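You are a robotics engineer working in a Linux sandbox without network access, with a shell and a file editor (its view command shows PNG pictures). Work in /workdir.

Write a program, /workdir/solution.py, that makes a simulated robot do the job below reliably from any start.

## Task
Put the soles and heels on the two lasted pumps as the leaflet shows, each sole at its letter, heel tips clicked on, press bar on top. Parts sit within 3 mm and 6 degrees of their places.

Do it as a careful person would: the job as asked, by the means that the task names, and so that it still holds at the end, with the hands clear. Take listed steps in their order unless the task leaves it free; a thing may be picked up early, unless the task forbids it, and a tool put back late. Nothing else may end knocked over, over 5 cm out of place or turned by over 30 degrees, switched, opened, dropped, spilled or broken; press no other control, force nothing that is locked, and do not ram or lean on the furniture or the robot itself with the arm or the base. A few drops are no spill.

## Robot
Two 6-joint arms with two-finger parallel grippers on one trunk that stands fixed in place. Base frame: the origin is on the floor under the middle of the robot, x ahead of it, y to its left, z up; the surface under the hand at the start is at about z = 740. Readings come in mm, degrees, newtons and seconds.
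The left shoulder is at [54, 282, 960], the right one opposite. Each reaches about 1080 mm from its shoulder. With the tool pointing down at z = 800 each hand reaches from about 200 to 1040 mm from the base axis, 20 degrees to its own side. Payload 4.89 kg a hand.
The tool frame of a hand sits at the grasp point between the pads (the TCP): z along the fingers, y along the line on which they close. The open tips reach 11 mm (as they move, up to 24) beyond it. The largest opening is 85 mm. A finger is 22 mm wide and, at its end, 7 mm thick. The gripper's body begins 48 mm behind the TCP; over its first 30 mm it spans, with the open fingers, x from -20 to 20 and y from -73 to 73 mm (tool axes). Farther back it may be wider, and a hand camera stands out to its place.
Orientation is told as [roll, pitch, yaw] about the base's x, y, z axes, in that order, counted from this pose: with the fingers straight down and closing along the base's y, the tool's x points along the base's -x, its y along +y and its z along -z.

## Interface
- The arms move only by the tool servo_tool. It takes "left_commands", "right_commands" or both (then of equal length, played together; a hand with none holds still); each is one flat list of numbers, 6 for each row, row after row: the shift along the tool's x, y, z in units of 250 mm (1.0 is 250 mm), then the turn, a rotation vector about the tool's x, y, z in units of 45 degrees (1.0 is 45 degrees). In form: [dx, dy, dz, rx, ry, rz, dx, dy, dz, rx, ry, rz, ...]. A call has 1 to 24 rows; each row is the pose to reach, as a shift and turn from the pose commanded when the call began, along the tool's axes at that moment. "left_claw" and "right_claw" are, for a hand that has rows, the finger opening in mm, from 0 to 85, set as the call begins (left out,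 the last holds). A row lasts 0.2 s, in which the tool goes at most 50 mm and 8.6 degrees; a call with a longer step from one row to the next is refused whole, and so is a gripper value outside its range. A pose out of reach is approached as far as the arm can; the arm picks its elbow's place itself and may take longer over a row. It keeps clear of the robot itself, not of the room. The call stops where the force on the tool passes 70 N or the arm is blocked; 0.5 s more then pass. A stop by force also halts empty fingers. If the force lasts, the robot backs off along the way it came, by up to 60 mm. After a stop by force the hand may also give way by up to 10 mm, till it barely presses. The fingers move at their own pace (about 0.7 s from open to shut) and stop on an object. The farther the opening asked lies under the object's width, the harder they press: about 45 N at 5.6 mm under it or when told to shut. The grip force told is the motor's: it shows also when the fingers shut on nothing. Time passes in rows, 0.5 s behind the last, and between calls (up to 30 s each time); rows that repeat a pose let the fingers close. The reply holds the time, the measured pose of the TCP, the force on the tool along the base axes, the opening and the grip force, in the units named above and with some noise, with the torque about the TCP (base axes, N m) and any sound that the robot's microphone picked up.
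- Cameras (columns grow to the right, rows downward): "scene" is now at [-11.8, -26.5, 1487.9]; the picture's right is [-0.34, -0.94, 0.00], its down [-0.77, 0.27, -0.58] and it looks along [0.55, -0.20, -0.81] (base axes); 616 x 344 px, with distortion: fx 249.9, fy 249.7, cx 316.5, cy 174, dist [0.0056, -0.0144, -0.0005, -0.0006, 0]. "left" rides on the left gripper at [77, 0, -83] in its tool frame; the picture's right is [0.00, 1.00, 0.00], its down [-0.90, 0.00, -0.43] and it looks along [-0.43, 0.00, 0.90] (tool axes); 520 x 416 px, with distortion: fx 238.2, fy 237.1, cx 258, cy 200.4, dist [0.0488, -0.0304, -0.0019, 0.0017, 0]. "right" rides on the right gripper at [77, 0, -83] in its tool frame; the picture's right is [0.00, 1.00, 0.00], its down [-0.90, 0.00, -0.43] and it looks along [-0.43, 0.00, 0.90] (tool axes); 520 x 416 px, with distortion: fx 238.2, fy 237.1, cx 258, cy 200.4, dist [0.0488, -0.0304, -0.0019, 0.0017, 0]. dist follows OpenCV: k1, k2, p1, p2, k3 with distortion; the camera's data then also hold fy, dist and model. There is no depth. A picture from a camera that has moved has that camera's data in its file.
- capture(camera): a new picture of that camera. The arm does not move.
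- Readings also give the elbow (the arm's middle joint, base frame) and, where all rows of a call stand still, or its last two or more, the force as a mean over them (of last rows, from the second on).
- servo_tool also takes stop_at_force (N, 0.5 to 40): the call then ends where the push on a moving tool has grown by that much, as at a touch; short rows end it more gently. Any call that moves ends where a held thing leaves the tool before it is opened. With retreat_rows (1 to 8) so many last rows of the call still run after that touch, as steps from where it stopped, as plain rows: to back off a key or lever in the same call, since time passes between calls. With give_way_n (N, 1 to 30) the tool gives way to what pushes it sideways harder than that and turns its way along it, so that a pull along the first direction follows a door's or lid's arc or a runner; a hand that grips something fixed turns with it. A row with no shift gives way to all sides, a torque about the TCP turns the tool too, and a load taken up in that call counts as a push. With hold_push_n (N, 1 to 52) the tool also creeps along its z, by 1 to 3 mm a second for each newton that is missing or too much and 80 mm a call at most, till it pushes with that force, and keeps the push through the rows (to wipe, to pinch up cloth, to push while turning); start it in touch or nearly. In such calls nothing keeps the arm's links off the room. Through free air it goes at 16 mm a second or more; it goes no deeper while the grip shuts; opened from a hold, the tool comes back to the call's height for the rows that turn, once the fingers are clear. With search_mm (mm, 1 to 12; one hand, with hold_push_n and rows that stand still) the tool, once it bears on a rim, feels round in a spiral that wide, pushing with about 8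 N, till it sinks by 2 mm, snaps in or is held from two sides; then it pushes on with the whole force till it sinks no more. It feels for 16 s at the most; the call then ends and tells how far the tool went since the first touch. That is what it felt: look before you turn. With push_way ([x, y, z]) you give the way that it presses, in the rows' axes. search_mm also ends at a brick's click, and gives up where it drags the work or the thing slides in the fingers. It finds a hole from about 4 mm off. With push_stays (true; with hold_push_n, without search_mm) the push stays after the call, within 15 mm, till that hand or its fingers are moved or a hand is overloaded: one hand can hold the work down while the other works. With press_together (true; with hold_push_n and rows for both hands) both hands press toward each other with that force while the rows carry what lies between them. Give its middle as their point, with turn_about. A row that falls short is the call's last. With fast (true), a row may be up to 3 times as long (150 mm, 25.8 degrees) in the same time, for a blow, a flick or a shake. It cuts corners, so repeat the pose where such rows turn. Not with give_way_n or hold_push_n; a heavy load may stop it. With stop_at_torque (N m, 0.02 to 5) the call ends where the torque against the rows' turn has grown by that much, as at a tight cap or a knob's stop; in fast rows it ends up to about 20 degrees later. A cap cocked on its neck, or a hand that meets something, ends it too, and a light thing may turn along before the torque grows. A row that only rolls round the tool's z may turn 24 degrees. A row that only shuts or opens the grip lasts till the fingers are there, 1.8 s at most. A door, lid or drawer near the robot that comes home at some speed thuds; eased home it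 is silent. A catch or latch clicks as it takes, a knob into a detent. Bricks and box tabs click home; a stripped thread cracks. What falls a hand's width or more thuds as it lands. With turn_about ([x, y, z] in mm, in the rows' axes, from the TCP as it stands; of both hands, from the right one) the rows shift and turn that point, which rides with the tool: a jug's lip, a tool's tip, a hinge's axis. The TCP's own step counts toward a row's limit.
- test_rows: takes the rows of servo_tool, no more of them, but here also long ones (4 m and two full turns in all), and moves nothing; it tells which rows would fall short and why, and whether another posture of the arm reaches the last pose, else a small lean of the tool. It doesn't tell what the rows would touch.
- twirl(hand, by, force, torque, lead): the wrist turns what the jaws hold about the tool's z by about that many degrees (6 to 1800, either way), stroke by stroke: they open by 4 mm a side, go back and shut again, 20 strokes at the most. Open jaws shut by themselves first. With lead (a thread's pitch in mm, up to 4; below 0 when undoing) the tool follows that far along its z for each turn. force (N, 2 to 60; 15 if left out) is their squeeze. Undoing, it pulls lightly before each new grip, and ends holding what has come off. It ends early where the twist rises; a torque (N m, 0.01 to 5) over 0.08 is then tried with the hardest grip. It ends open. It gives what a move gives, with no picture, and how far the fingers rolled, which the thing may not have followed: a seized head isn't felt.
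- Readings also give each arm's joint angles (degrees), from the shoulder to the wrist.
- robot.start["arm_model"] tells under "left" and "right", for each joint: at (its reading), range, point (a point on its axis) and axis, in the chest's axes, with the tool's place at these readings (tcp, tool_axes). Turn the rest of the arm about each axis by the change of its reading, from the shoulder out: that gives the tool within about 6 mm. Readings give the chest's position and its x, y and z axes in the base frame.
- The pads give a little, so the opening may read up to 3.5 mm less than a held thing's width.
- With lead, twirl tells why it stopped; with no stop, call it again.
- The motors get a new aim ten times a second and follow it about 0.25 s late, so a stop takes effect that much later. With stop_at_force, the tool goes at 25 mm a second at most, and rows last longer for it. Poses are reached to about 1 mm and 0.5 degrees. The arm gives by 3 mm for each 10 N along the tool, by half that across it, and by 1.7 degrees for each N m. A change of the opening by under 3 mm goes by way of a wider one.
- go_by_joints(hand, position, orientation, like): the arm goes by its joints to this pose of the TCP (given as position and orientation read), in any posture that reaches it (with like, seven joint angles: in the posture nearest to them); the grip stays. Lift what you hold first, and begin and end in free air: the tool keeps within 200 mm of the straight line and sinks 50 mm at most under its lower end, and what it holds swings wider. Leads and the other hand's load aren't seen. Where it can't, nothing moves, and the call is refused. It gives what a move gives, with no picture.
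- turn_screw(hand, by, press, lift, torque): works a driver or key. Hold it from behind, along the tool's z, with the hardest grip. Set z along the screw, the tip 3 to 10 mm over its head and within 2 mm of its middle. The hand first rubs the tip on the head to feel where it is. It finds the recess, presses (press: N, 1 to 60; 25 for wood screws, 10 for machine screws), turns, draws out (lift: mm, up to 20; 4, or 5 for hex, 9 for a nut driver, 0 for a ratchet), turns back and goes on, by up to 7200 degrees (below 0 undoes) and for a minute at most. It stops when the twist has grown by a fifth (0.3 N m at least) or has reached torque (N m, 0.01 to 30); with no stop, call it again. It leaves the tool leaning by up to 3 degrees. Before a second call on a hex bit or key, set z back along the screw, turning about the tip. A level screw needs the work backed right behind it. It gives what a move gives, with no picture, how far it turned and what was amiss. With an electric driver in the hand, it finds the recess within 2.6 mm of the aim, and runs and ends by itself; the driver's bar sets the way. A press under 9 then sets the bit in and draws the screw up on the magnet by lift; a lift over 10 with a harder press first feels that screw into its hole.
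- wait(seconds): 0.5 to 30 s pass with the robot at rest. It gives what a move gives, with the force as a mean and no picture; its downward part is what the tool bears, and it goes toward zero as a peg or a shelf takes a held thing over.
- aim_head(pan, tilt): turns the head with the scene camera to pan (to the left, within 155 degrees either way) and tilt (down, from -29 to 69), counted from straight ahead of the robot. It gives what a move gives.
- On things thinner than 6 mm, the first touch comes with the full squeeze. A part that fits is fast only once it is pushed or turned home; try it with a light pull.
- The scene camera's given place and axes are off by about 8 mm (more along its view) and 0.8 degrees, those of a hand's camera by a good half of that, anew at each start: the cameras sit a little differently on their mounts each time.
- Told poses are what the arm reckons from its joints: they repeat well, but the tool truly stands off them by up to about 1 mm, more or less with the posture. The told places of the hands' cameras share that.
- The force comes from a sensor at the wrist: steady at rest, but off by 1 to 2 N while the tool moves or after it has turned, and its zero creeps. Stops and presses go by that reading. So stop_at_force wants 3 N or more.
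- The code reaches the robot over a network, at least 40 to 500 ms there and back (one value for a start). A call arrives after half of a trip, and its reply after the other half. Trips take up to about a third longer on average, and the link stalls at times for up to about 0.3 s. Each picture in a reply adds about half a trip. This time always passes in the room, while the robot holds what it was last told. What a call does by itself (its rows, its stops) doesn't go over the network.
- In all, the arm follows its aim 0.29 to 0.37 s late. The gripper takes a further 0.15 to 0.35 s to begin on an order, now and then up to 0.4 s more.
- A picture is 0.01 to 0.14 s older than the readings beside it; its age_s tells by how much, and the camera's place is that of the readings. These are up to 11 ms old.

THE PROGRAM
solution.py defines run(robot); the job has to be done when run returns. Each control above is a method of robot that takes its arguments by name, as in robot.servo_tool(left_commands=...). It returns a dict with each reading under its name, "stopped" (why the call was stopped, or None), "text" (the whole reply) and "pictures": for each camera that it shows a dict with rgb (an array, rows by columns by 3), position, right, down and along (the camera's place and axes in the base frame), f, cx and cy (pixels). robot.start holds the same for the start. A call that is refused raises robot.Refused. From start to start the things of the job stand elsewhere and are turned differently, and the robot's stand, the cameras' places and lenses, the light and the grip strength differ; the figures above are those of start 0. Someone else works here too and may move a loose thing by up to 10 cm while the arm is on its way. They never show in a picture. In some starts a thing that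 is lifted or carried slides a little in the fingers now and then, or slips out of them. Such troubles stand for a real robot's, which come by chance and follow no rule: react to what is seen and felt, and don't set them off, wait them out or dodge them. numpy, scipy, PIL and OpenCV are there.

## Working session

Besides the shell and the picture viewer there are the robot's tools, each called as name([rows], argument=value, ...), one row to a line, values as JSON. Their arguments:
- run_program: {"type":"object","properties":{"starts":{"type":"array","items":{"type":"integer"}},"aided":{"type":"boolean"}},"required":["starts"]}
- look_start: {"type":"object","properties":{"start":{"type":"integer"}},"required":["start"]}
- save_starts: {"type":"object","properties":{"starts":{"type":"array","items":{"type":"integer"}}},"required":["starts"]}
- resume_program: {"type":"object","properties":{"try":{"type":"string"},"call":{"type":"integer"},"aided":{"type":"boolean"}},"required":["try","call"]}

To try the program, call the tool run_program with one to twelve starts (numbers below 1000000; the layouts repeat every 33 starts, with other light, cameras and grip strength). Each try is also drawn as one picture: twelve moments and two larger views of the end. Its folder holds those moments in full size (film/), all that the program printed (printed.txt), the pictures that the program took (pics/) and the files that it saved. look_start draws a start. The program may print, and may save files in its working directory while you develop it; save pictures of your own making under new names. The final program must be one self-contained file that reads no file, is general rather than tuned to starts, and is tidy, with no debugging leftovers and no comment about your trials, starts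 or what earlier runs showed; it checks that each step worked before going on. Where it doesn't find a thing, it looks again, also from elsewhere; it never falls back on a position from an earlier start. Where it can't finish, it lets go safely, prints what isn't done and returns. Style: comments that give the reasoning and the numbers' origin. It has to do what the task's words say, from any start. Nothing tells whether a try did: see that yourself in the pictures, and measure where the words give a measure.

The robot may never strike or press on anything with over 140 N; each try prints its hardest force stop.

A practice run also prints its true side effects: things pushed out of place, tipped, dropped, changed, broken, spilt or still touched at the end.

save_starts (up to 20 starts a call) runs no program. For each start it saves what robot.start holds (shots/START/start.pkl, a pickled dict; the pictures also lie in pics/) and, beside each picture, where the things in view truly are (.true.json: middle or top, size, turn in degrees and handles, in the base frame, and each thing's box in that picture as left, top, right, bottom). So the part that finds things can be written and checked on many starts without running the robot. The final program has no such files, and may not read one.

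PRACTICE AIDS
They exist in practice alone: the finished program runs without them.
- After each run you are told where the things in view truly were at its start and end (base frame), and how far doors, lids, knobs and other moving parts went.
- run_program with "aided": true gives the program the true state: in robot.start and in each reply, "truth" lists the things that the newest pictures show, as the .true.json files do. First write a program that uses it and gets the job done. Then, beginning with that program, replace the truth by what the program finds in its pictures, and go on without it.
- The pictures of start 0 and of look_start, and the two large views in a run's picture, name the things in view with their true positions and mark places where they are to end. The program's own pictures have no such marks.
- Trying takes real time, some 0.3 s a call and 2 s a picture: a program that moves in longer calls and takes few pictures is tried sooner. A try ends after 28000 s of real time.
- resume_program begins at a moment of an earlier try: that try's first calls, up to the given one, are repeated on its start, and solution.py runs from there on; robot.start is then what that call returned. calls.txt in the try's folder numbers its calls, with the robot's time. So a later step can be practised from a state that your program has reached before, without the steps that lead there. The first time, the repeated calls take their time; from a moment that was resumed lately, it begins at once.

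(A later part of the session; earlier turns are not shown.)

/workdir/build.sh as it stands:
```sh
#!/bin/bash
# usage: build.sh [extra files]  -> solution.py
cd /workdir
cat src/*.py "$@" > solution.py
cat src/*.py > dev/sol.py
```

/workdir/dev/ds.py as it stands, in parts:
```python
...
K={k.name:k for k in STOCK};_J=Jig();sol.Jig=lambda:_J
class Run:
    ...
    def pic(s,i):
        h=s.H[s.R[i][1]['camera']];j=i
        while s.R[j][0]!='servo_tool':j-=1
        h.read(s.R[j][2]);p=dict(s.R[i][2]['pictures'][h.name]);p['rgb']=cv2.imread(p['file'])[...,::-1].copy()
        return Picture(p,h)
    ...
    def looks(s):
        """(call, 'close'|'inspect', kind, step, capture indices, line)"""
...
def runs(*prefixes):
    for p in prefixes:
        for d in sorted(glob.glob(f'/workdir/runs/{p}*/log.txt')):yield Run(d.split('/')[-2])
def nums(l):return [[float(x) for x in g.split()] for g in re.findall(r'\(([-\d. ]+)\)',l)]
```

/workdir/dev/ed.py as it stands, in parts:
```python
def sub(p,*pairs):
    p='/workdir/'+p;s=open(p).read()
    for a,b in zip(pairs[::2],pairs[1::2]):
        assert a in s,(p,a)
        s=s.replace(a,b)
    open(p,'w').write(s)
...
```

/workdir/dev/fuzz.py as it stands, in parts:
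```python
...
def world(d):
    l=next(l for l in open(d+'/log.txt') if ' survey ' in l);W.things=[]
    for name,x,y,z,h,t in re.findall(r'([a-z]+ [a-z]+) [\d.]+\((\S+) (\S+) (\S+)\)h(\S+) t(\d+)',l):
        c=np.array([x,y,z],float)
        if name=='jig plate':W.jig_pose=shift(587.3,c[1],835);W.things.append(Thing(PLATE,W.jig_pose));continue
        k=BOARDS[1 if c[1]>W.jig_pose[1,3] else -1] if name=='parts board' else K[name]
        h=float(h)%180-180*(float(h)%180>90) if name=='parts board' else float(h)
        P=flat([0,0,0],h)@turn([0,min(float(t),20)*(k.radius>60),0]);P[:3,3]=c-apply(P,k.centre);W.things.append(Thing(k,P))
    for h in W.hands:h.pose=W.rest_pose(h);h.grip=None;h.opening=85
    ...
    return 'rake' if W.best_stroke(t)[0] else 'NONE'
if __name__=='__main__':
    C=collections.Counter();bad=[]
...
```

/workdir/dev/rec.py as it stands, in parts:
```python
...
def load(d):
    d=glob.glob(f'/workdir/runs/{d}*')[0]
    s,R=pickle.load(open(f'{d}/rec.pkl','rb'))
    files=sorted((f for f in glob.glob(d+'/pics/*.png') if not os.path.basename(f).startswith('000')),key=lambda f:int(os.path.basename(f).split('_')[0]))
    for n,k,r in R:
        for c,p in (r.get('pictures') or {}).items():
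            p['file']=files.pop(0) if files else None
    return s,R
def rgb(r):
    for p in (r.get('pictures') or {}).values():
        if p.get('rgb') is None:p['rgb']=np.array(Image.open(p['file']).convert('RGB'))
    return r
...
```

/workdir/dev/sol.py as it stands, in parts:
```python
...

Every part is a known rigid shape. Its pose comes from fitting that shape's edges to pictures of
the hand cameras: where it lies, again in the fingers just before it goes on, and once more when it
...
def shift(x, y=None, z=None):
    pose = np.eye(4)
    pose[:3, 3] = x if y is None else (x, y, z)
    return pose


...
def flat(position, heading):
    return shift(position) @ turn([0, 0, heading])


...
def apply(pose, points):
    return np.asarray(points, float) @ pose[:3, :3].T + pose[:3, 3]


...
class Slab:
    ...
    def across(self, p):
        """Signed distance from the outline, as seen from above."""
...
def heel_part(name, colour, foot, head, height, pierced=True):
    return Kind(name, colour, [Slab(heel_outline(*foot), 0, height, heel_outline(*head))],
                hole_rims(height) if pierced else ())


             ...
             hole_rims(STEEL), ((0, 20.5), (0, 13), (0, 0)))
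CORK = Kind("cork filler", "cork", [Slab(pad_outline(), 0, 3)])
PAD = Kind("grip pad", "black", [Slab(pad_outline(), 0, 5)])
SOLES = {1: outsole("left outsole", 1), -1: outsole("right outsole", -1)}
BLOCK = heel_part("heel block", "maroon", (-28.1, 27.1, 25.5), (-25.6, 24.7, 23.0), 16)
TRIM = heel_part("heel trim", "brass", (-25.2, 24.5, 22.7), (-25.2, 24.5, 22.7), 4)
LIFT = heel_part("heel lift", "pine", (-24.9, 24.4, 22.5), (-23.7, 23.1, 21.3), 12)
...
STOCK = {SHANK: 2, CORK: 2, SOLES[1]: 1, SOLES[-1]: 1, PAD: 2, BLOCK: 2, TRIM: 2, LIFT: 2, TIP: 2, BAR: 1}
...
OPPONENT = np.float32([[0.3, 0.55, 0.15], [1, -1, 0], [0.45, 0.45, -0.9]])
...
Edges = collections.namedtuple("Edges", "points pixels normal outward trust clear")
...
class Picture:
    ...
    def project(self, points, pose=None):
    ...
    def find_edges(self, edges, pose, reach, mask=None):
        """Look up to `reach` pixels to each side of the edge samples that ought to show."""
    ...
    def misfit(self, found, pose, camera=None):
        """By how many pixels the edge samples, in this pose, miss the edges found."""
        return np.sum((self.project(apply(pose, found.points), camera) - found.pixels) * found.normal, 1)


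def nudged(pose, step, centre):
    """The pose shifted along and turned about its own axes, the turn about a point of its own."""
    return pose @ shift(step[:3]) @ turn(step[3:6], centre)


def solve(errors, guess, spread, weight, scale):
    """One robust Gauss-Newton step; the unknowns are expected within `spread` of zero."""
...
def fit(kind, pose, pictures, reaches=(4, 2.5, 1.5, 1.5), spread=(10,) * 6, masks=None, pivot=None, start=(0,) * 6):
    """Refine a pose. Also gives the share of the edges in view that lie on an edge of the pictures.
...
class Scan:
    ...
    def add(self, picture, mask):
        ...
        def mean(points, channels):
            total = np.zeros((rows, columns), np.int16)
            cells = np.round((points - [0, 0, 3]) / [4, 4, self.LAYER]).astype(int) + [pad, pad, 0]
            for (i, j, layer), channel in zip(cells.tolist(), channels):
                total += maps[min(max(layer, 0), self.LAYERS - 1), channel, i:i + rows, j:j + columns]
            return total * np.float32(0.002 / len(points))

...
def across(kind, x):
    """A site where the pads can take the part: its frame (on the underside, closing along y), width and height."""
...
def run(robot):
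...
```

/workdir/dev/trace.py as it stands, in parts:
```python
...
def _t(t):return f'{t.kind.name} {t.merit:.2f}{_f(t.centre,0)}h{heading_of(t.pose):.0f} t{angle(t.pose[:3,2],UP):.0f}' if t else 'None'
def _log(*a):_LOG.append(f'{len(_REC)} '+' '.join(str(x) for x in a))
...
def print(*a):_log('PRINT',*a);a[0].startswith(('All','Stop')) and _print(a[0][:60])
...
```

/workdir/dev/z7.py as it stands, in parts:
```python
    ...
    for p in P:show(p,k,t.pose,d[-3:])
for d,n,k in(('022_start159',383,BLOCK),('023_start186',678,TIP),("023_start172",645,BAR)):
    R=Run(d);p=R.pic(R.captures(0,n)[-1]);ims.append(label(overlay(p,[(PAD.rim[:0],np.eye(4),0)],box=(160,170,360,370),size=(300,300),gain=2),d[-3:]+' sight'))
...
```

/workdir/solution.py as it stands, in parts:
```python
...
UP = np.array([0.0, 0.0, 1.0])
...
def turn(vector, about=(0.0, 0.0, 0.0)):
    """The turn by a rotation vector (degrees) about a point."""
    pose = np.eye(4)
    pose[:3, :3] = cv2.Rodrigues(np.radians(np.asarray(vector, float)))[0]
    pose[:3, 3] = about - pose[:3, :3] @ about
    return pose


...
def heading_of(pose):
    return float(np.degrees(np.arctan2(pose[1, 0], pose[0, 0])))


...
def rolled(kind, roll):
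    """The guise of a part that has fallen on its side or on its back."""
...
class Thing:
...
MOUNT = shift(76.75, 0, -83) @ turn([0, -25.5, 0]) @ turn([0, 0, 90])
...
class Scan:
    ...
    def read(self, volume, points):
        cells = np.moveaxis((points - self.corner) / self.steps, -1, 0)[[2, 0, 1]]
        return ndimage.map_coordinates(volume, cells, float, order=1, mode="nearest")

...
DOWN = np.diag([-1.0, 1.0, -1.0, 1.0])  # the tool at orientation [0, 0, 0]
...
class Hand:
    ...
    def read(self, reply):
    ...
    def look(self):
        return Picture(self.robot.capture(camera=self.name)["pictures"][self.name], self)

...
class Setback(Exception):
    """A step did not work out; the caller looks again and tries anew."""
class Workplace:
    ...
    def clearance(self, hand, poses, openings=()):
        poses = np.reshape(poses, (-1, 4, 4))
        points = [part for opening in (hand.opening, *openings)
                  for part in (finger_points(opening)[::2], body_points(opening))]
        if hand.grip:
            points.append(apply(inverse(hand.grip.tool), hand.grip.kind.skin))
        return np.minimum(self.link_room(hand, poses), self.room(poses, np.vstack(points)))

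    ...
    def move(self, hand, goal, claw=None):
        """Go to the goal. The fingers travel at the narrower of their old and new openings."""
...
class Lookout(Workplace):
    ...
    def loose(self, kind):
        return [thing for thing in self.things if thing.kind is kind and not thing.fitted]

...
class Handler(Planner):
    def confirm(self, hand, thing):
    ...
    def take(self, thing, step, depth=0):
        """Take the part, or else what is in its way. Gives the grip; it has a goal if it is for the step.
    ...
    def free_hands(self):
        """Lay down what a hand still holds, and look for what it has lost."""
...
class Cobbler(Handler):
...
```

```bash
cd /workdir && cat > dev/g1.py <<'E'
"""Dataset of close looks at thin parts: light pictures + fitted pose."""
import sys;sys.path.insert(0,'dev')
from ds import *
class Lite(Picture):
    def __init__(s,p):s.rgb,s.hand,s.lens,s.told,s.free=p.rgb,None,p.lens,p.pose,p.free
out=[]
for r in runs(*sys.argv[1:]):
  try:
    for n,what,kind,st,caps,l in r.looks():
        if what!='close' or kind not in(CORK,PAD,TRIM):continue
        pics=[r.pic(i) for i in caps[-3:] if i>n-7];c=np.array(nums(l)[0]);h=float(re.search(r'\)h(\S+)',l)[1])
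        pose=flat(c,h)@shift(-kind.centre);pose,share=fit(kind,pose,pics,(5,4,2.5,1.5,1.5))
        out.append(dict(run=r.d,n=n,kind=kind.name,step=st.name,pose=pose,share=share,pics=[(r.R[i][2]['pictures'][p.hand.name]['file'],p.lens,p.pose) for i,p in zip([i for i in caps[-3:] if i>n-7],pics)]))
  except Exception as e:print(r.d,repr(e))
pickle.dump(out,open('dev/thin.pkl','wb'));print(len(out))
E
OMP_NUM_THREADS=1 timeout 560 python3 dev/g1.py 022 023 025 026
cat > dev/g2.py <<'E'
import sys,pickle;sys.path.insert(0,'dev')
from sol import *
D=pickle.load(open('dev/thin.pkl','rb'));K={k.name:k for k in STOCK}
class Lite(Picture):
    def __init__(s,f,lens,pose):
        s.rgb,s.hand,s.lens,s.told=cv2.imread(f)[...,::-1].copy(),None,lens,pose;s.free=np.ones(s.rgb.shape[:2],np.uint8);s.opponent=s.rgb.astype(np.float32)@OPPONENT.T
def rect(p,kind,pose,res=0.4,R=28):
    g=np.arange(-R,R+.01,res);X,Y=np.meshgrid(g,g[::-1]);P=np.stack([X,Y,0*X+kind.body.high[2]],-1)
    return cv2.remap(np.float32(p.rgb),np.float32(p.project(apply(pose,P))),None,cv2.INTER_CUBIC),kind.body.across(P)<-2
if __name__=='__main__':
    rows=[]
    for run,k in(('022_start149','grip pad'),('025_start204','grip pad'),('026_start213','grip pad'),('023_start186','heel trim'),('026_start225','heel trim'),('025_start204','cork filler'),('026_start213','cork filler')):
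        row=[]
        for d in D:
            if d['run']==run and d['kind']==k:
                for p in d['pics'][-2:]:
                    im,m=rect(Lite(*p),K[k],d['pose']);g=cv2.GaussianBlur(im.mean(2),(0,0),1.5);mu,sd=g[m].mean(),g[m].std()
                    w=cv2.GaussianBlur(np.float32(m),(0,0),14);hp=g-cv2.GaussianBlur(g*m,(0,0),14)/(w+1e-6);sd=np.median(abs(hp[m]))*1.5
                    t=np.uint8(np.clip(128+hp/(sd+1e-6)*40,0,255))*m;t=cv2.cvtColor(t,cv2.COLOR_GRAY2BGR)
                    cv2.putText(t,f"{run[9:]} #{d['n']} {d['step'][-1]} {mu:.0f}/{sd:.1f}",(1,10),0,.36,(0,255,0),1);row.append(t)
        rows.append(np.hstack((row+[row[0]*0]*9)[:9]))
    cv2.imwrite('dev/sheet_g2.png',np.vstack(rows))
E
OMP_NUM_THREADS=1 timeout 100 python3 dev/g2.py
```

```text
328
```

View /workdir/dev/sheet_g2.png

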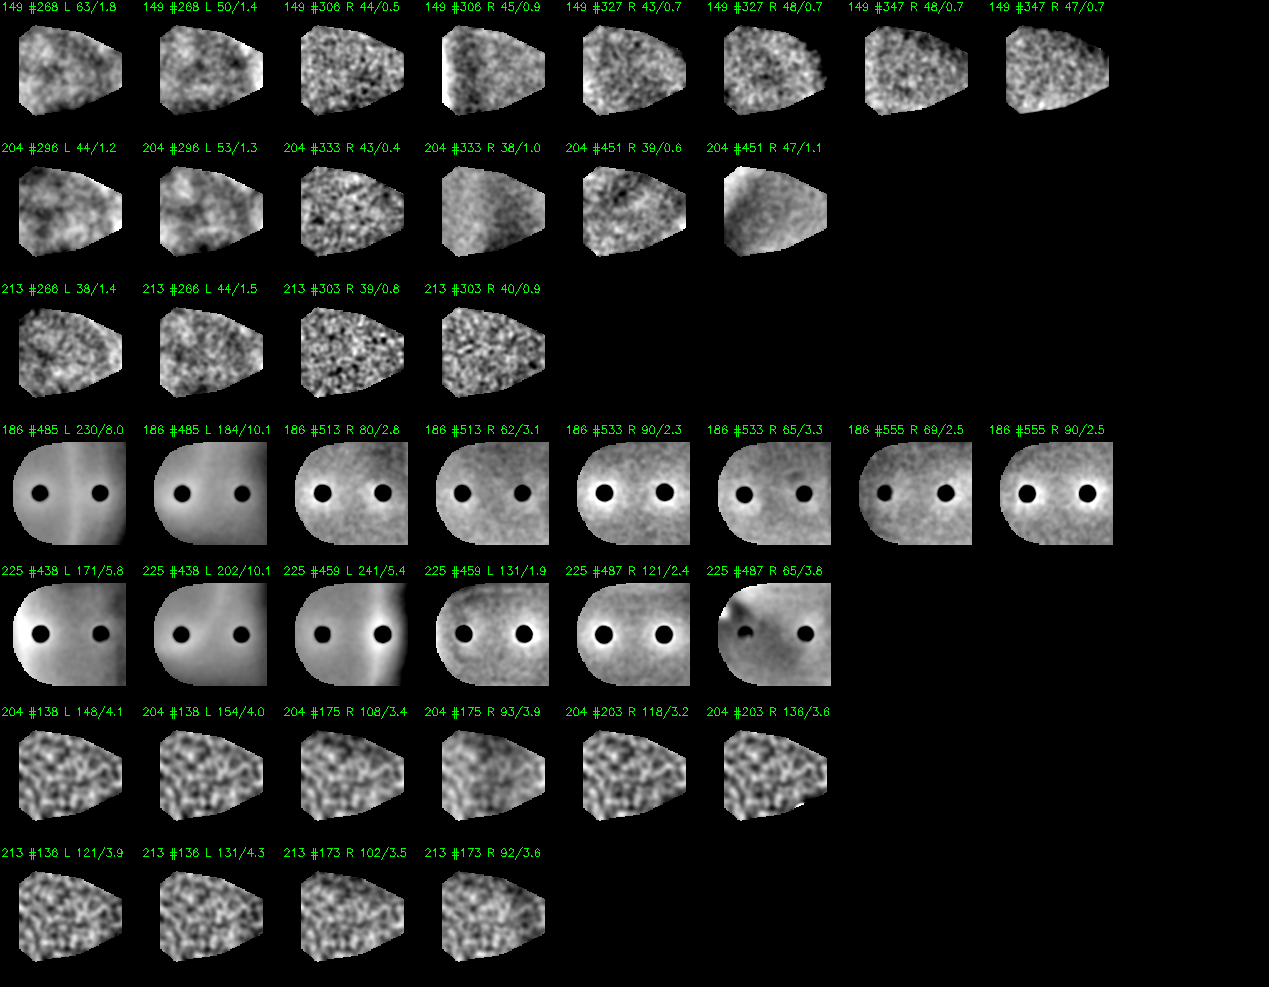

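```bash
cd /workdir && cat > dev/g3.py <<'E'
import sys;sys.path.insert(0,'dev')
from g2 import *
rows=[]
for k in('grip pad','heel trim','cork filler'):
    row=[]
    for side in'LR':
        acc=[];seen=set()
        for d in D:
            if d['kind']!=k or d['step'][-1]!=side or (d['run'],side) in seen or d['share']<0.7:continue
            seen.add((d['run'],side))
            if (d['pose'][1,3]>-300)!=(side=='L'):continue
            for p in d['pics'][-2:]:
                im,m=rect(Lite(*p),K[k],d['pose'],0.2);g=np.log(im.mean(2).clip(0)+2)
                gr=np.arange(-28,28.01,.2);X,Y=np.meshgrid(gr,gr)
                if k=='heel trim':m=m&(np.hypot(abs(X)-12,Y)>6)
                if g[m].max()>5.3:continue
                w=cv2.GaussianBlur(np.float32(m),(0,0),20);hp=(g-cv2.GaussianBlur(np.float32(g*m),(0,0),20)/(w+1e-6))*m
                if hp[m].std()<0.09:acc.append(hp)
        halves=[cv2.GaussianBlur(np.median(acc[i*len(acc)//2:(i+1)*len(acc)//2],0),(0,0),1.5) for i in(0,1)]
        inner=cv2.erode(np.uint8(m),np.ones((21,21)))>0
        print(k,side,len(acc),'sd',[round(float(h[inner].std()),4) for h in halves],'corr %.2f'%np.corrcoef(halves[0][inner],halves[1][inner])[0,1],'mirror %.2f'%np.corrcoef(halves[0][inner],halves[1][::-1][inner])[0,1])
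        for h in halves:
            t=cv2.cvtColor(np.uint8(np.clip(128+h/h[inner].std()*40,0,255))*m,cv2.COLOR_GRAY2BGR);cv2.putText(t,f"{k} {side}",(1,14),0,.5,(0,255,0),1);row.append(t)
    rows.append(np.hstack(row))
cv2.imwrite('dev/sheet_g3.png',np.vstack(rows))
E
OMP_NUM_THREADS=1 timeout 300 python3 dev/g3.py
```

```text
grip pad L 93 sd [0.0187, 0.0185] corr 0.97 mirror 0.21
grip pad R 94 sd [0.0038, 0.0034] corr 0.19 mirror -0.11
heel trim L 22 sd [0.0058, 0.0067] corr 0.53 mirror 0.35
heel trim R 76 sd [0.0039, 0.0038] corr 0.70 mirror 0.19
cork filler L 84 sd [0.0344, 0.0338] corr 1.00 mirror -0.00
cork filler R 86 sd [0.034, 0.0337] corr 0.99 mirror -0.02
```

View /workdir/dev/sheet_g3.png

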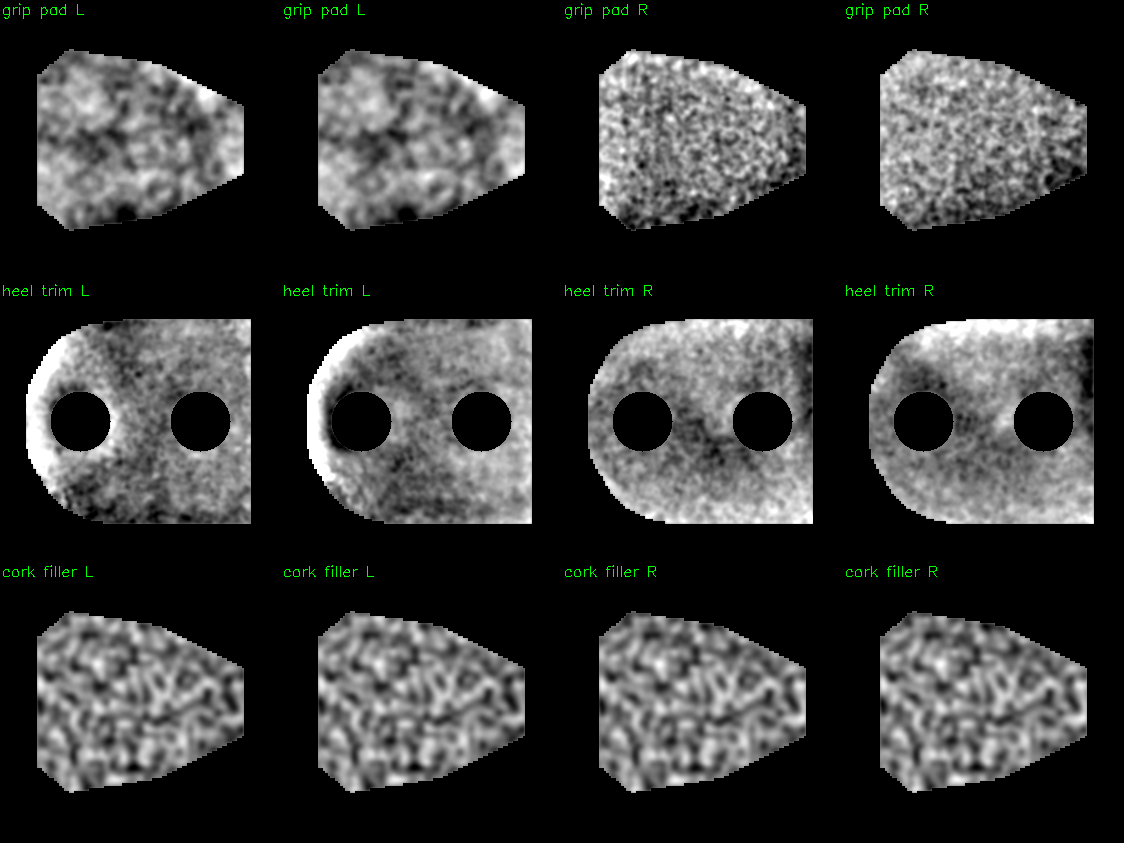

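```bash
cd /workdir && cat > dev/g4.py <<'E'
import sys;sys.path.insert(0,'dev')
from g2 import *
def grain(kind,pose,pics):
    acc=[]
    for p in pics:
        im,m=rect(p,kind,pose,0.5);g=np.log(im.mean(2).clip(0)+2)
        blur=lambda s:cv2.GaussianBlur(np.float32(g*m),(0,0),s)/(cv2.GaussianBlur(np.float32(m),(0,0),s)+1e-6)
        acc.append(np.clip(blur(1.4)-blur(7),-.06,.06)*m)
    return acc
cc=lambda a,b:float((a*b).sum()/np.sqrt((a*a).sum()*(b*b).sum()))
ref={}
for d in D:
    if d['kind']=='heel trim':continue
    g=grain(K[d['kind']],d['pose'],[Lite(*p) for p in d['pics']]);s=sum(g);key=(d['run'],d['kind'])
    if key in ref:
        a,b=max(cc(s,r) for r in ref[key]),max(cc(s[::-1],r) for r in ref[key])
        if d['kind']=='cork filler' and a<.75 or abs(d['pose'][2,3]-754)>2.5:print(d['run'],d['n'],d['step'],d['pose'][:3,3].round(),'share %.2f direct %.2f mirror %.2f mutual %.2f'%(d['share'],a,b,cc(g[0],g[-1])))
    if abs(d['pose'][2,3]-754)<2.5:ref.setdefault(key,[]).append(s)
E
OMP_NUM_THREADS=1 timeout 300 python3 dev/g4.py
cat > dev/g5.py <<'E'
import sys;sys.path.insert(0,'dev')
from g2 import *
def trim(t):return heel_part("heel trim","brass",(-25.2-t/2,24.5+t/2,22.7+t/2),(-25.2+t/2,24.5-t/2,22.7-t/2),4)
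T1=trim(1.0)
def taper(pose,pics):
    step=np.zeros(8)
    for reach in(2,1.5,1.5):
        found=[p.find_edges(TRIM.edges,nudged(pose,step,TRIM.centre),reach) for p in pics];J=Edges(*map(np.concatenate,zip(*found)))
        def errors(x):
            moved=nudged(pose,x,TRIM.centre);out=[]
            for p,e in zip(pics,found):
                q=e.points.copy();outer=TRIM.body.across(q)>-2;q[outer,:2]*=1+x[7]*(0.5-q[outer,2:]/4)/23.5
                out.append(p.misfit(e._replace(points=q),moved))
            return x[6]*J.outward+np.concatenate(out)
        step,err=solve(errors,step,np.r_[(10,)*6,0.7,3],J.trust*J.clear,reach/2.5)
    return step[7],step[6]
if __name__=='__main__':
  v=[]
  for d in D:
    if d['kind']!='heel trim':continue
    t,g=taper(d['pose'],[Lite(*p) for p in d['pics']]);v.append(t)
    if abs(d['pose'][2,3]-754)>2.5 or t<0:print(d['run'],d['n'],d['step'],d['pose'][:3,3].round(),'share %.2f taper %.2f grow %.2f'%(d['share'],t,g))
  print(np.percentile(v,[0,5,25,50,75,95,100]).round(2))
E
OMP_NUM_THREADS=1 timeout 300 python3 dev/g5.py; cat dev/flip.py
```

```text
022_start137 194 cork filler on pump R [ 439. -519.  739.] share 0.97 direct 0.95 mirror 0.03 mutual 0.97
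022_start137 207 cork filler on pump R [ 435. -520.  740.] share 0.95 direct 0.96 mirror 0.02 mutual 0.97
022_start149 327 grip pad on pump R [ 730. -450.  745.] share 0.94 direct 0.04 mirror 0.13 mutual 0.16
022_start149 347 grip pad on pump R [ 742. -414.  744.] share 0.93 direct 0.01 mirror 0.28 mutual 0.32
023_start177 341 grip pad on pump R [ 771. -509.  751.] share 0.94 direct 0.06 mirror -0.02 mutual 0.05
023_start194 291 grip pad on pump L [400. -98. 739.] share 0.94 direct 0.53 mirror 0.03 mutual 0.51
023_start197 207 cork filler on pump R [ 440. -520.  740.] share 0.94 direct 0.02 mirror -0.10 mutual 0.71
025_start204 203 cork filler on pump R [ 751. -361.  870.] share 0.93 direct 0.97 mirror 0.03 mutual 0.95
025_start204 451 grip pad on pump R [ 731. -341.  874.] share 0.91 direct -0.13 mirror 0.23 mutual 0.14
025_start230 218 cork filler on pump R [ 439. -520.  740.] share 0.91 direct 0.05 mirror -0.07 mutual 0.61
026_start222 339 cork filler on pump R [ 641. -403.  779.] share 0.51 direct 0.44 mirror 0.05 mutual 0.02
026_start222 355 cork filler on pump R [ 626. -403.  772.] share 0.42 direct 0.40 mirror 0.02 mutual 0.16
026_start222 368 cork filler on pump R [ 627. -412.  772.] share 0.61 direct 0.91 mirror -0.00 mutual 0.69
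026_start222 383 cork filler on pump R [ 628. -415.  770.] share 0.49 direct 0.68 mirror -0.06 mutual 0.27
026_start222 396 cork filler on pump R [ 627. -412.  771.] share 0.34 direct 0.10 mirror -0.06 mutual 0.16
026_start222 414 cork filler on pump R [ 378. -203.  740.] share 0.93 direct 0.95 mirror -0.02 mutual 0.91
022_start137 462 heel trim on pump R [ 685. -703.  753.] share 0.93 taper -0.02 grow -0.03
022_start137 470 heel trim on pump R [ 685. -703.  753.] share 0.92 taper -0.13 grow -0.01
022_start137 474 heel trim on pump R [ 685. -703.  753.] share 0.92 taper -0.03 grow 0.04
022_start137 478 heel trim on pump R [ 685. -703.  753.] share 0.92 taper -0.02 grow 0.02
022_start137 482 heel trim on pump R [ 685. -703.  753.] share 0.92 taper -0.04 grow 0.02
022_start137 498 heel trim on pump R [ 685. -703.  753.] share 0.90 taper -0.03 grow 0.01
022_start143 473 heel trim on pump L [601. 147. 754.] share 0.96 taper -0.23 grow 0.03
022_start143 501 heel trim on pump L [636. -68. 748.] share 0.93 taper -0.28 grow 0.05
022_start155 637 heel trim on pump L [601. 197. 753.] share 0.92 taper -0.21 grow -0.25
022_start160 517 heel trim on pump R [ 581. -303.  750.] share 0.73 taper 0.48 grow 0.12
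023_start170 442 heel trim on pump R [ 685. -702.  753.] share 0.90 taper -0.13 grow -0.08
023_start172 468 heel trim on pump L [602.  97. 753.] share 0.95 taper -0.10 grow 0.17
023_start177 438 heel trim on pump L [656. 136. 753.] share 0.91 taper -0.06 grow -0.08
023_start177 466 heel trim on pump R [ 601. -586.  752.] share 0.92 taper -0.24 grow 0.07
023_start186 533 heel trim on pump R [ 687. -596.  753.] share 0.74 taper -0.52 grow -0.09
023_start186 555 heel trim on pump R [ 664. -559.  745.] share 0.92 taper -0.47 grow 0.01
025_start207 534 heel trim on pump R [ 601. -586.  754.] share 0.92 taper -0.27 grow -0.01
025_start221 766 heel trim on pump R [ 592. -527.  753.] share 0.90 taper -0.23 grow 0.04
026_start220 454 heel trim on pump L [614. 136. 753.] share 0.85 taper -0.40 grow -0.09
026_start224 459 heel trim on pump R [ 603. -580.  754.] share 0.78 taper -0.08 grow -0.10
026_start225 459 heel trim on pump L [606. 133. 753.] share 0.97 taper -0.02 grow -0.04
026_start225 487 heel trim on pump R [ 601. -587.  753.] share 0.91 taper -0.20 grow -0.11
026_start226 426 heel trim on pump R [ 635. -542.  754.] share 0.93 taper -0.03 grow 0.04
026_start229 485 heel trim on pump L [601.  48. 754.] share 0.94 taper -0.27 grow 0.02
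[-0.52 -0.25  0.02  0.19  0.38  0.61  0.77]

# ---- dev experiment: turn parts over first, then do the job ----
_FORCE=[0];_rel=Grip.releases
def _releases(g):
    if not _FORCE[0]:return _rel(g)
    k=g.kind;old=k.rests;k.rests=k.guises[-1].rests
    try:return iter([(c,p,k.guises[-1]) for c,p,_ in _rel(g) if c<15])
    finally:k.rests=old
Grip.releases=_releases
_survey=Cobbler.survey;_DONE=[]
def _sv(W):
    _survey(W)
    if _DONE:return
    _DONE.append(1)
    for k in (SOLES[1],SHANK,TIP,LIFT,BLOCK,BAR):
        try:
            _log('PRINT flip',k.name);_FORCE[0]=1
            W.take(max(W.loose(k),key=lambda t:t.centre[1]),None);W.free_hands();_FORCE[0]=0
            t=W.things[-1];_log('PRINT flipped',_t(t))
            for _ in range(3):
                t=W.confirm(W.right,t)
                if t.guise is k:break
                W.take(t,None);W.free_hands();t=W.things[-1]
            _log('PRINT righted',_t(t))
        except Setback as e:
            _log('PRINT',e);_FORCE[0]=0
            with contextlib.suppress(Setback):W.free_hands()
    raise Setback('experiment over')
Cobbler.survey=_sv
```

```bash
cd /workdir && grep -h -A14 "STEP cork filler on pump R" runs/025_start230/log.txt | grep -v "play" | cut -c1-170; grep -n "close . cork" runs/025_start230/log.txt runs/023_start197/log.txt | cut -c1-150; cat dev/ed.py; cp -r src dev/src_028
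cat > dev/flip2.py <<'E'

# ---- dev experiment: turn thin parts over, with close views of both faces ----
def _back(kind):
    g=rolled(kind,180)
    if kind is not TRIM:g.marks=kind.marks;g.edges=kind.edges
    return g
_SETS=[]
def _views(W,t):
    h=W.right;top=apply(t.pose,t.kind.centre);best=None
    for H in (108,120,135,150,170):
        for a in (0,180,90,270):
            base=flat(top+H*UP,heading_of(t.pose)+a)@DOWN@shift(12,0,0)
            ps=np.array([base@shift(x,y,0)@shift(-MOUNT[:3,3]) for x,y in((0,-70),(0,-35),(0,0),(0,35),(0,70),(55,0))])
            if W.clearance(h,ps,(85,)).min()>8:best=ps;break
        if best is not None:break
    pics=[]
    if t.kind is not TRIM and best is not None:best=best[1:4]
    for p in best if best is not None else ():
        W.move(h,p,85);q=h.look();pics.append((_REC[-1][2]['pictures'][h.name]['file'],q.lens,q.pose))
    tr=[x for x in (_REC[-1][2].get('truth') or []) if x['name']==t.kind.name and np.linalg.norm(x['centre']-t.centre)<20]
    _SETS.append(dict(n=len(_REC),kind=t.kind.name,pose=t.pose,pics=pics,truth=tr,H=H,a=a));_pk.dump(_SETS,open('sets.pkl','wb'))
    _log('PRINT set',_t(t),H,a,[x['tilt'] for x in tr])
_survey=Cobbler.survey;_conf=Cobbler.confirm;_LIE=[0]
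def _cf(W,h,t):
    n=_conf(W,h,t)
    if n.kind in(CORK,PAD,TRIM):
        F=turn([180,0,0],n.kind.centre);up=n.pose if n.pose[2,2]>0 else n.pose@F
        n=W.things[-1]=Thing(_back(n.kind),up@F,n.merit) if _LIE[0] is n.kind else Thing(n.kind,up,n.merit)
    return n
Cobbler.confirm=_cf
def _sv(W):
    _survey(W);Cobbler.survey=_survey
    for k,side,times in ((TRIM,1,2),(TRIM,-1,2),(PAD,1,1),(PAD,-1,1),(CORK,1,1)):
        try:
            t=max(W.loose(k),key=lambda t:(abs(t.centre[2]-756)<4,side*t.centre[1]))
            for i in range(times+1):
                _LIE[0]=0;t=W.confirm(W.right,t);_views(W,t)
                if i==times:break
                _LIE[0]=k;g=W.take(t,None);W.free_hands();t=W.things[-1] if g.kind is k else min(W.loose(k),key=lambda o:np.linalg.norm(o.centre-t.centre))
        except Setback as e:
            _log('PRINT',e)
            with contextlib.suppress(Setback):W.free_hands()
    raise Setback('experiment over')
Cobbler.survey=_sv
E
./build.sh dev/trace.py dev/flip2.py && python3 -c "import ast;ast.parse(open('solution.py').read())"
```

```text
213 STEP cork filler on pump R 83
218  close r cork filler 0.91(439 -520 741)h-100 t2 
218  pick r c6.6 tip(-0.0 -4.3 1.6) z(-0.00 -0.17 -0.98) x(-0.0 -1.0 0.2) w46/62 drop 3.0 out(0 0 8)
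228   sight 0.90/7 (-0.3 0.2 -0.5)(-0.4 -0.5 -0.1)  
230   sight 0.86/7 (-0.1 -0.1 -0.1)(0.4 0.1 0.4)  
239  inspect (0.1 0.5 0.7)(-0.2 0.2 -0.2) 0.94 
runs/025_start230/log.txt:41:124  close r cork filler 0.80(717 -535 751)h13 t9 
runs/025_start230/log.txt:77:181  close r cork filler 0.84(686 69 755)h2 t2 
runs/025_start230/log.txt:99:218  close r cork filler 0.91(439 -520 741)h-100 t2 
runs/023_start197/log.txt:40:113  close r cork filler 0.80(717 -536 751)h13 t10 
runs/023_start197/log.txt:76:170  close r cork filler 0.87(686 69 755)h1 t1 
runs/023_start197/log.txt:98:207  close r cork filler 0.93(440 -520 741)h-100 t1 
def sub(p,*pairs):
    p='/workdir/'+p;s=open(p).read()
    for a,b in zip(pairs[::2],pairs[1::2]):
        assert a in s,(p,a)
        s=s.replace(a,b)
    open(p,'w').write(s)
def between(p,a,b,new):
    p='/workdir/'+p;s=open(p).read();i=s.index(a);j=s.index(b,i+1) if b else len(s)
    open(p,'w').write(s[:i]+new+s[j:])
```

run_program(starts=[300,303,304,314], aided=true)

```text
start 300: the program ran to its end; ended at 137 s after 58 calls; force stops 0; side effects: none; picture: runs/029_start300/film.png
truly, at the start (base frame, mm): steel shank middle [434.0, -73.0, 752.0], turned 80.0 degrees; cork filler middle [697.0, 59.0, 755.0], turned -88.0 degrees; left outsole middle [648.0, -19.0, 774.0], turned -88.0 degrees; grip pad middle [775.0, 61.0, 756.0], turned -88.0 degrees; heel block middle [353.0, 154.0, 748.0], turned -148.0 degrees; heel trim middle [602.0, 135.0, 756.0], turned -88.0 degrees; heel lift middle [766.0, 227.0, 746.0], turned -134.0 degrees; steel shank middle [670.0, -556.0, 761.0], turned 92.0 degrees; cork filler middle [702.0, -498.0, 755.0], turned -89.0 degrees; right outsole middle [650.0, -422.0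, 774.0], turned -89.0 degrees; grip pad middle [780.0, -497.0, 756.0], turned -89.0 degrees; heel block middle [481.0, -587.0, 752.0], turned -15.0 degrees; heel trim middle [611.0, -577.0, 756.0], turned -89.0 degrees; heel lift middle [692.0, -662.0, 746.0], turned -22.0 degrees; press bar middle [403.0, -326.0, 758.0], turned -75.0 degrees; heel tip middle [770.0, 139.0, 758.0], turned -88.0 degrees
truly, at the end (base frame, mm): steel shank middle [434.0, -73.0, 752.0], turned 80.0 degrees; cork filler middle [697.0, 59.0, 755.0], turned -88.0 degrees; left outsole middle [648.0, -19.0, 774.0], turned -88.0 degrees; grip pad middle [775.0, 61.0, 756.0], turned -88.0 degrees; heel block middle [353.0, 154.0, 748.0], turned -148.0 degrees; heel trim middle [602.0, 135.0, 756.0], turned -88.0 degrees; heel lift middle [766.0, 227.0, 746.0], turned -134.0 degrees; steel shank middle [670.0, -556.0, 761.0], turned 92.0 degrees; cork filler middle [702.0, -498.0, 755.0], turned -89.0 degrees; right outsole middle [650.0, -422.0, 774.0], turned -89.0 degrees; grip pad middle [780.0, -497.0, 756.0], turned -89.0 degrees; heel block middle [481.0, -587.0, 752.0], turned -15.0 degrees; heel trim middle [611.0, -577.0, 756.0], turned -89.0 degrees; heel lift middle [692.0, -662.0, 746.0], turned -22.0 degrees; press bar middle [403.0, -326.0, 758.0], turned -75.0 degrees; heel tip middle [770.0, 139.0, 758.0], turned -88.0 degrees
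CRASH ews(W,t)
                                     ~~~~~~^^^^^
  File "solution.py", line 2122, in _views
    W.move(h,p,85);q=h.look();pics.append((_REC[-1][2]['pictures'][h.name]['file'],q.lens,q.pose))
                                           ~~~~~~~~~~~~~~~~~~~~~~~~~~~~~~~^^^^^^^^
KeyError: 'file'

start 303: the program ran to its end; ended at 141 s after 61 calls; force stops 0; side effects: none; picture: runs/029_start303/film.png
truly, at the start (base frame, mm): steel shank middle [692.0, 169.0, 753.0], turned -124.0 degrees; cork filler middle [683.0, 13.0, 755.0], turned -90.0 degrees; left outsole middle [632.0, -64.0, 774.0], turned -90.0 degrees; grip pad middle [761.0, 13.0, 756.0], turned -90.0 degrees; heel block middle [473.0, 135.0, 753.0], turned 14.0 degrees; heel trim middle [590.0, 90.0, 756.0], turned -90.0 degrees; heel lift middle [560.0, 171.0, 746.0], turned -174.0 degrees; steel shank middle [497.0, -405.0, 754.0], turned 1.0 degrees; cork filler middle [693.0, -559.0, 755.0], turned -90.0 degrees; right outsole middle [642.0, -482.0, 774.0], turned -90.0 degrees; grip pad middle [771.0, -559.0, 756.0], turned -90.0 degrees; heel block middle [402.0, -429.0, 748.0], turned 33.0 degrees; heel trim middle [601.0, -637.0, 756.0], turned -90.0 degrees; heel lift middle [608.0, -702.0, 746.0], turned 87.0 degrees; press bar middle [410.0, -222.0, 758.0], turned 84.0 degrees; heel tip middle [758.0, 91.0, 758.0], turned -90.0 degrees
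truly, at the end (base frame, mm): steel shank middle [692.0, 169.0, 753.0], turned -124.0 degrees; cork filler middle [683.0, 13.0, 755.0], turned -90.0 degrees; left outsole middle [632.0, -64.0, 774.0], turned -90.0 degrees; grip pad middle [761.0, 13.0, 756.0], turned -90.0 degrees; heel block middle [473.0, 135.0, 753.0], turned 14.0 degrees; heel trim middle [590.0, 90.0, 756.0], turned -90.0 degrees; heel lift middle [560.0, 171.0, 746.0], turned -174.0 degrees; steel shank middle [497.0, -405.0, 754.0], turned 1.0 degrees; cork filler middle [693.0, -559.0, 755.0], turned -90.0 degrees; right outsole middle [642.0, -482.0, 774.0], turned -90.0 degrees; grip pad middle [771.0, -559.0, 756.0], turned -90.0 degrees; heel block middle [402.0, -429.0, 748.0], turned 33.0 degrees; heel trim middle [601.0, -637.0, 756.0], turned -90.0 degrees; heel lift middle [608.0, -702.0, 746.0], turned 87.0 degrees; press bar middle [410.0, -222.0, 758.0], turned 84.0 degrees; heel tip middle [758.0, 91.0, 758.0], turned -90.0 degrees
CRASH ews(W,t)
                                     ~~~~~~^^^^^
  File "solution.py", line 2122, in _views
    W.move(h,p,85);q=h.look();pics.append((_REC[-1][2]['pictures'][h.name]['file'],q.lens,q.pose))
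                                           ~~~~~~~~~~~~~~~~~~~~~~~~~~~~~~~^^^^^^^^
KeyError: 'file'

start 304: the program ran to its end; ended at 200 s after 75 calls; force stops 0; side effects: none; picture: runs/029_start304/film.png
truly, at the start (base frame, mm): steel shank middle [430.0, -35.0, 752.0], turned -141.0 degrees; cork filler middle [693.0, 19.0, 755.0], turned -90.0 degrees; left outsole middle [591.0, 17.0, 755.0], turned 26.0 degrees; grip pad middle [771.0, 19.0, 756.0], turned -90.0 degrees; heel block middle [458.0, 79.0, 752.0], turned 162.0 degrees; heel trim middle [601.0, 97.0, 756.0], turned -90.0 degrees; heel lift middle [898.0, -18.0, 746.0], turned -57.0 degrees; steel shank middle [404.0, -379.0, 752.0], turned 38.0 degrees; cork filler middle [688.0, -557.0, 755.0], turned -92.0 degrees; right outsole middle [598.0, -470.0, 774.0], turned -91.0 degrees; grip pad middle [766.0, -560.0, 756.0], turned -92.0 degrees; heel block middle [406.0, -598.0, 748.0], turned 16.0 degrees; heel trim middle [592.0, -631.0, 756.0], turned -92.0 degrees; heel lift middle [908.0, -566.0, 746.0], turned -162.0 degrees; press bar middle [481.0, -270.0, 758.0], turned -90.0 degrees; heel tip middle [769.0, 97.0, 758.0], turned -90.0 degrees
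truly, at the end (base frame, mm): steel shank middle [430.0, -35.0, 752.0], turned -141.0 degrees; cork filler middle [693.0, 19.0, 755.0], turned -90.0 degrees; left outsole middle [591.0, 17.0, 755.0], turned 26.0 degrees; grip pad middle [771.0, 19.0, 756.0], turned -90.0 degrees; heel block middle [458.0, 79.0, 752.0], turned 162.0 degrees; heel trim middle [601.0, 97.0, 756.0], turned -90.0 degrees; heel lift middle [898.0, -18.0, 746.0], turned -57.0 degrees; steel shank middle [404.0, -379.0, 752.0], turned 38.0 degrees; cork filler middle [688.0, -557.0, 755.0], turned -92.0 degrees; right outsole middle [598.0, -470.0, 774.0], turned -91.0 degrees; grip pad middle [766.0, -560.0, 756.0], turned -92.0 degrees; heel trim middle [592.0, -631.0, 756.0], turned -92.0 degrees; heel lift middle [908.0, -566.0, 746.0], turned -162.0 degrees; press bar middle [481.0, -270.0, 758.0], turned -90.0 degrees; heel tip middle [769.0, 97.0, 758.0], turned -90.0 degrees; heel tip middle [760.0, -638.0, 758.0], turned -92.0 degrees
CRASH ews(W,t)
                                     ~~~~~~^^^^^
  File "solution.py", line 2122, in _views
    W.move(h,p,85);q=h.look();pics.append((_REC[-1][2]['pictures'][h.name]['file'],q.lens,q.pose))
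                                           ~~~~~~~~~~~~~~~~~~~~~~~~~~~~~~~^^^^^^^^
KeyError: 'file'

start 314: the program ran to its end; ended at 142 s after 59 calls; force stops 0; side effects: none; picture: runs/029_start314/film.png
truly, at the start (base frame, mm): steel shank middle [424.0, 43.0, 752.0], turned -176.0 degrees; cork filler middle [777.0, 113.0, 755.0], turned -89.0 degrees; left outsole middle [728.0, 35.0, 774.0], turned -89.0 degrees; grip pad middle [855.0, 115.0, 756.0], turned -89.0 degrees; heel block middle [307.0, 86.0, 748.0], turned -16.0 degrees; heel trim middle [683.0, 189.0, 756.0], turned -89.0 degrees; heel lift middle [480.0, 192.0, 746.0], turned 78.0 degrees; steel shank middle [627.0, -591.0, 758.0], turned 147.0 degrees; cork filler middle [653.0, -543.0, 758.0], turned -90.0 degrees; right outsole middle [606.0, -460.0, 774.0], turned -93.0 degrees; grip pad middle [731.0, -543.0, 756.0], turned -93.0 degrees; heel trim middle [558.0, -613.0, 756.0], turned -93.0 degrees; heel lift middle [773.0, -448.0, 751.0], turned 84.0 degrees; press bar middle [385.0, -170.0, 758.0], turned 65.0 degrees; heel tip middle [851.0, 193.0, 758.0], turned -89.0 degrees; heel tip middle [725.0, -621.0, 758.0], turned -93.0 degrees
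truly, at the end (base frame, mm): steel shank middle [424.0, 43.0, 752.0], turned -176.0 degrees; cork filler middle [777.0, 113.0, 755.0], turned -89.0 degrees; left outsole middle [728.0, 35.0, 774.0], turned -89.0 degrees; heel block middle [307.0, 86.0, 748.0], turned -16.0 degrees; heel trim middle [683.0, 189.0, 756.0], turned -89.0 degrees; heel lift middle [480.0, 192.0, 746.0], turned 78.0 degrees; steel shank middle [627.0, -591.0, 758.0], turned 147.0 degrees; cork filler middle [653.0, -543.0, 758.0], turned -90.0 degrees; heel block middle [430.0, -626.0, 753.0], turned 15.0 degrees; heel trim middle [558.0, -613.0, 756.0], turned -93.0 degrees; press bar middle [385.0, -170.0, 758.0], turned 65.0 degrees; heel tip middle [725.0, -621.0, 758.0], turned -93.0 degrees; parts board middle [727.0, 108.0, 765.0], turned -89.0 degrees; suede block middle [603.0, 300.0, 753.0], turned -90.0 degrees; cream jar lid middle [693.0, 300.0, 747.0], turned 90.0 degrees; brown polish tin middle [513.0, 300.0, 751.0], turned -90.0 degrees
CRASH ews(W,t)
                                     ~~~~~~^^^^^
  File "solution.py", line 2122, in _views
    W.move(h,p,85);q=h.look();pics.append((_REC[-1][2]['pictures'][h.name]['file'],q.lens,q.pose))
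                                           ~~~~~~~~~~~~~~~~~~~~~~~~~~~~~~~^^^^^^^^
KeyError: 'file'
```

```bash
cd /workdir && python3 - <<'E'
import sys;sys.path.insert(0,'dev')
from ed import *
sub('dev/flip2.py',"_REC[-1][2]['pictures'][h.name]['file']","cv2.imencode('.png',q.rgb[...,::-1])[1] if 0 else len(_REC)-1")
E
sed -i "s/cv2.imencode('.png',q.rgb\[...,::-1\])\[1\] if 0 else //" dev/flip2.py; grep -n "pics.append" dev/flip2.py; cat dev/rec.py; ./build.sh dev/trace.py dev/flip2.py; python3 - <<'E'
import json,glob
for f in glob.glob('/workdir/shots/32/**/*.true.json',recursive=True):
    d=json.load(open(f));d=d if isinstance(d,list) else d.get('things',d)
    print([ (t['centre'],t['yaw'],t['tilt']) for t in d if t['name']=='cork filler'])
for s in range(33):
    o={(t['name'],t['tilt']) for f in glob.glob(f'/workdir/shots/{s}/**/*.true.json',recursive=True) for t in (lambda d:d if isinstance(d,list) else d.get('things',d))(json.load(open(f))) if t['name'] in('cork filler','grip pad','heel trim') and (t['tilt']>2 or abs(t['foot_top_z'][0]-754)>1)}
    if o:print(s,o)
E
```

```text
19:        W.move(h,p,85);q=h.look();pics.append((len(_REC)-1,q.lens,q.pose))
import sys,pickle,glob,os,numpy as np,cv2
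from PIL import Image
def load(d):
    d=glob.glob(f'/workdir/runs/{d}*')[0]
    s,R=pickle.load(open(f'{d}/rec.pkl','rb'))
    files=sorted((f for f in glob.glob(d+'/pics/*.png') if not os.path.basename(f).startswith('000')),key=lambda f:int(os.path.basename(f).split('_')[0]))
    for n,k,r in R:
        for c,p in (r.get('pictures') or {}).items():
            p['file']=files.pop(0) if files else None
    return s,R
def rgb(r):
    for p in (r.get('pictures') or {}).values():
        if p.get('rgb') is None:p['rgb']=np.array(Image.open(p['file']).convert('RGB'))
    return r
def img(R,i):return list(rgb(R[i][2])['pictures'].values())[0]['rgb']
if __name__=='__main__':
    s,R=load(sys.argv[1])
    for i in range(int(sys.argv[2]),min(int(sys.argv[3]),len(R))):
        n,k,r=R[i]
        print(i+1,n,{a:(len(b)//6,np.round(np.array(b[-6:])*([250]*3+[45]*3),1).tolist()) if 'commands' in a else b for a,b in k.items()})
        if len(sys.argv)>4:print('   ',' | '.join(l for l in r['text'].split('\n') if not l.startswith(('left_','chest','head','truth','t:'))if sys.argv[4]=='r')or' | '.join(l for l in r['text'].split('\n') if not l.startswith(('right_','chest','head','truth','t:'))))
[([686.0, 69.0, 755.0], -89.0, 0), ([717.0, -536.0, 751.0], 103.0, 170)]
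[([686.0, 69.0, 755.0], -89.0, 0), ([717.0, -536.0, 751.0], 103.0, 170)]
[([686.0, 69.0, 755.0], -89.0, 0), ([717.0, -536.0, 751.0], 103.0, 170)]
17 {('cork filler', 24)}
32 {('cork filler', 170)}
```

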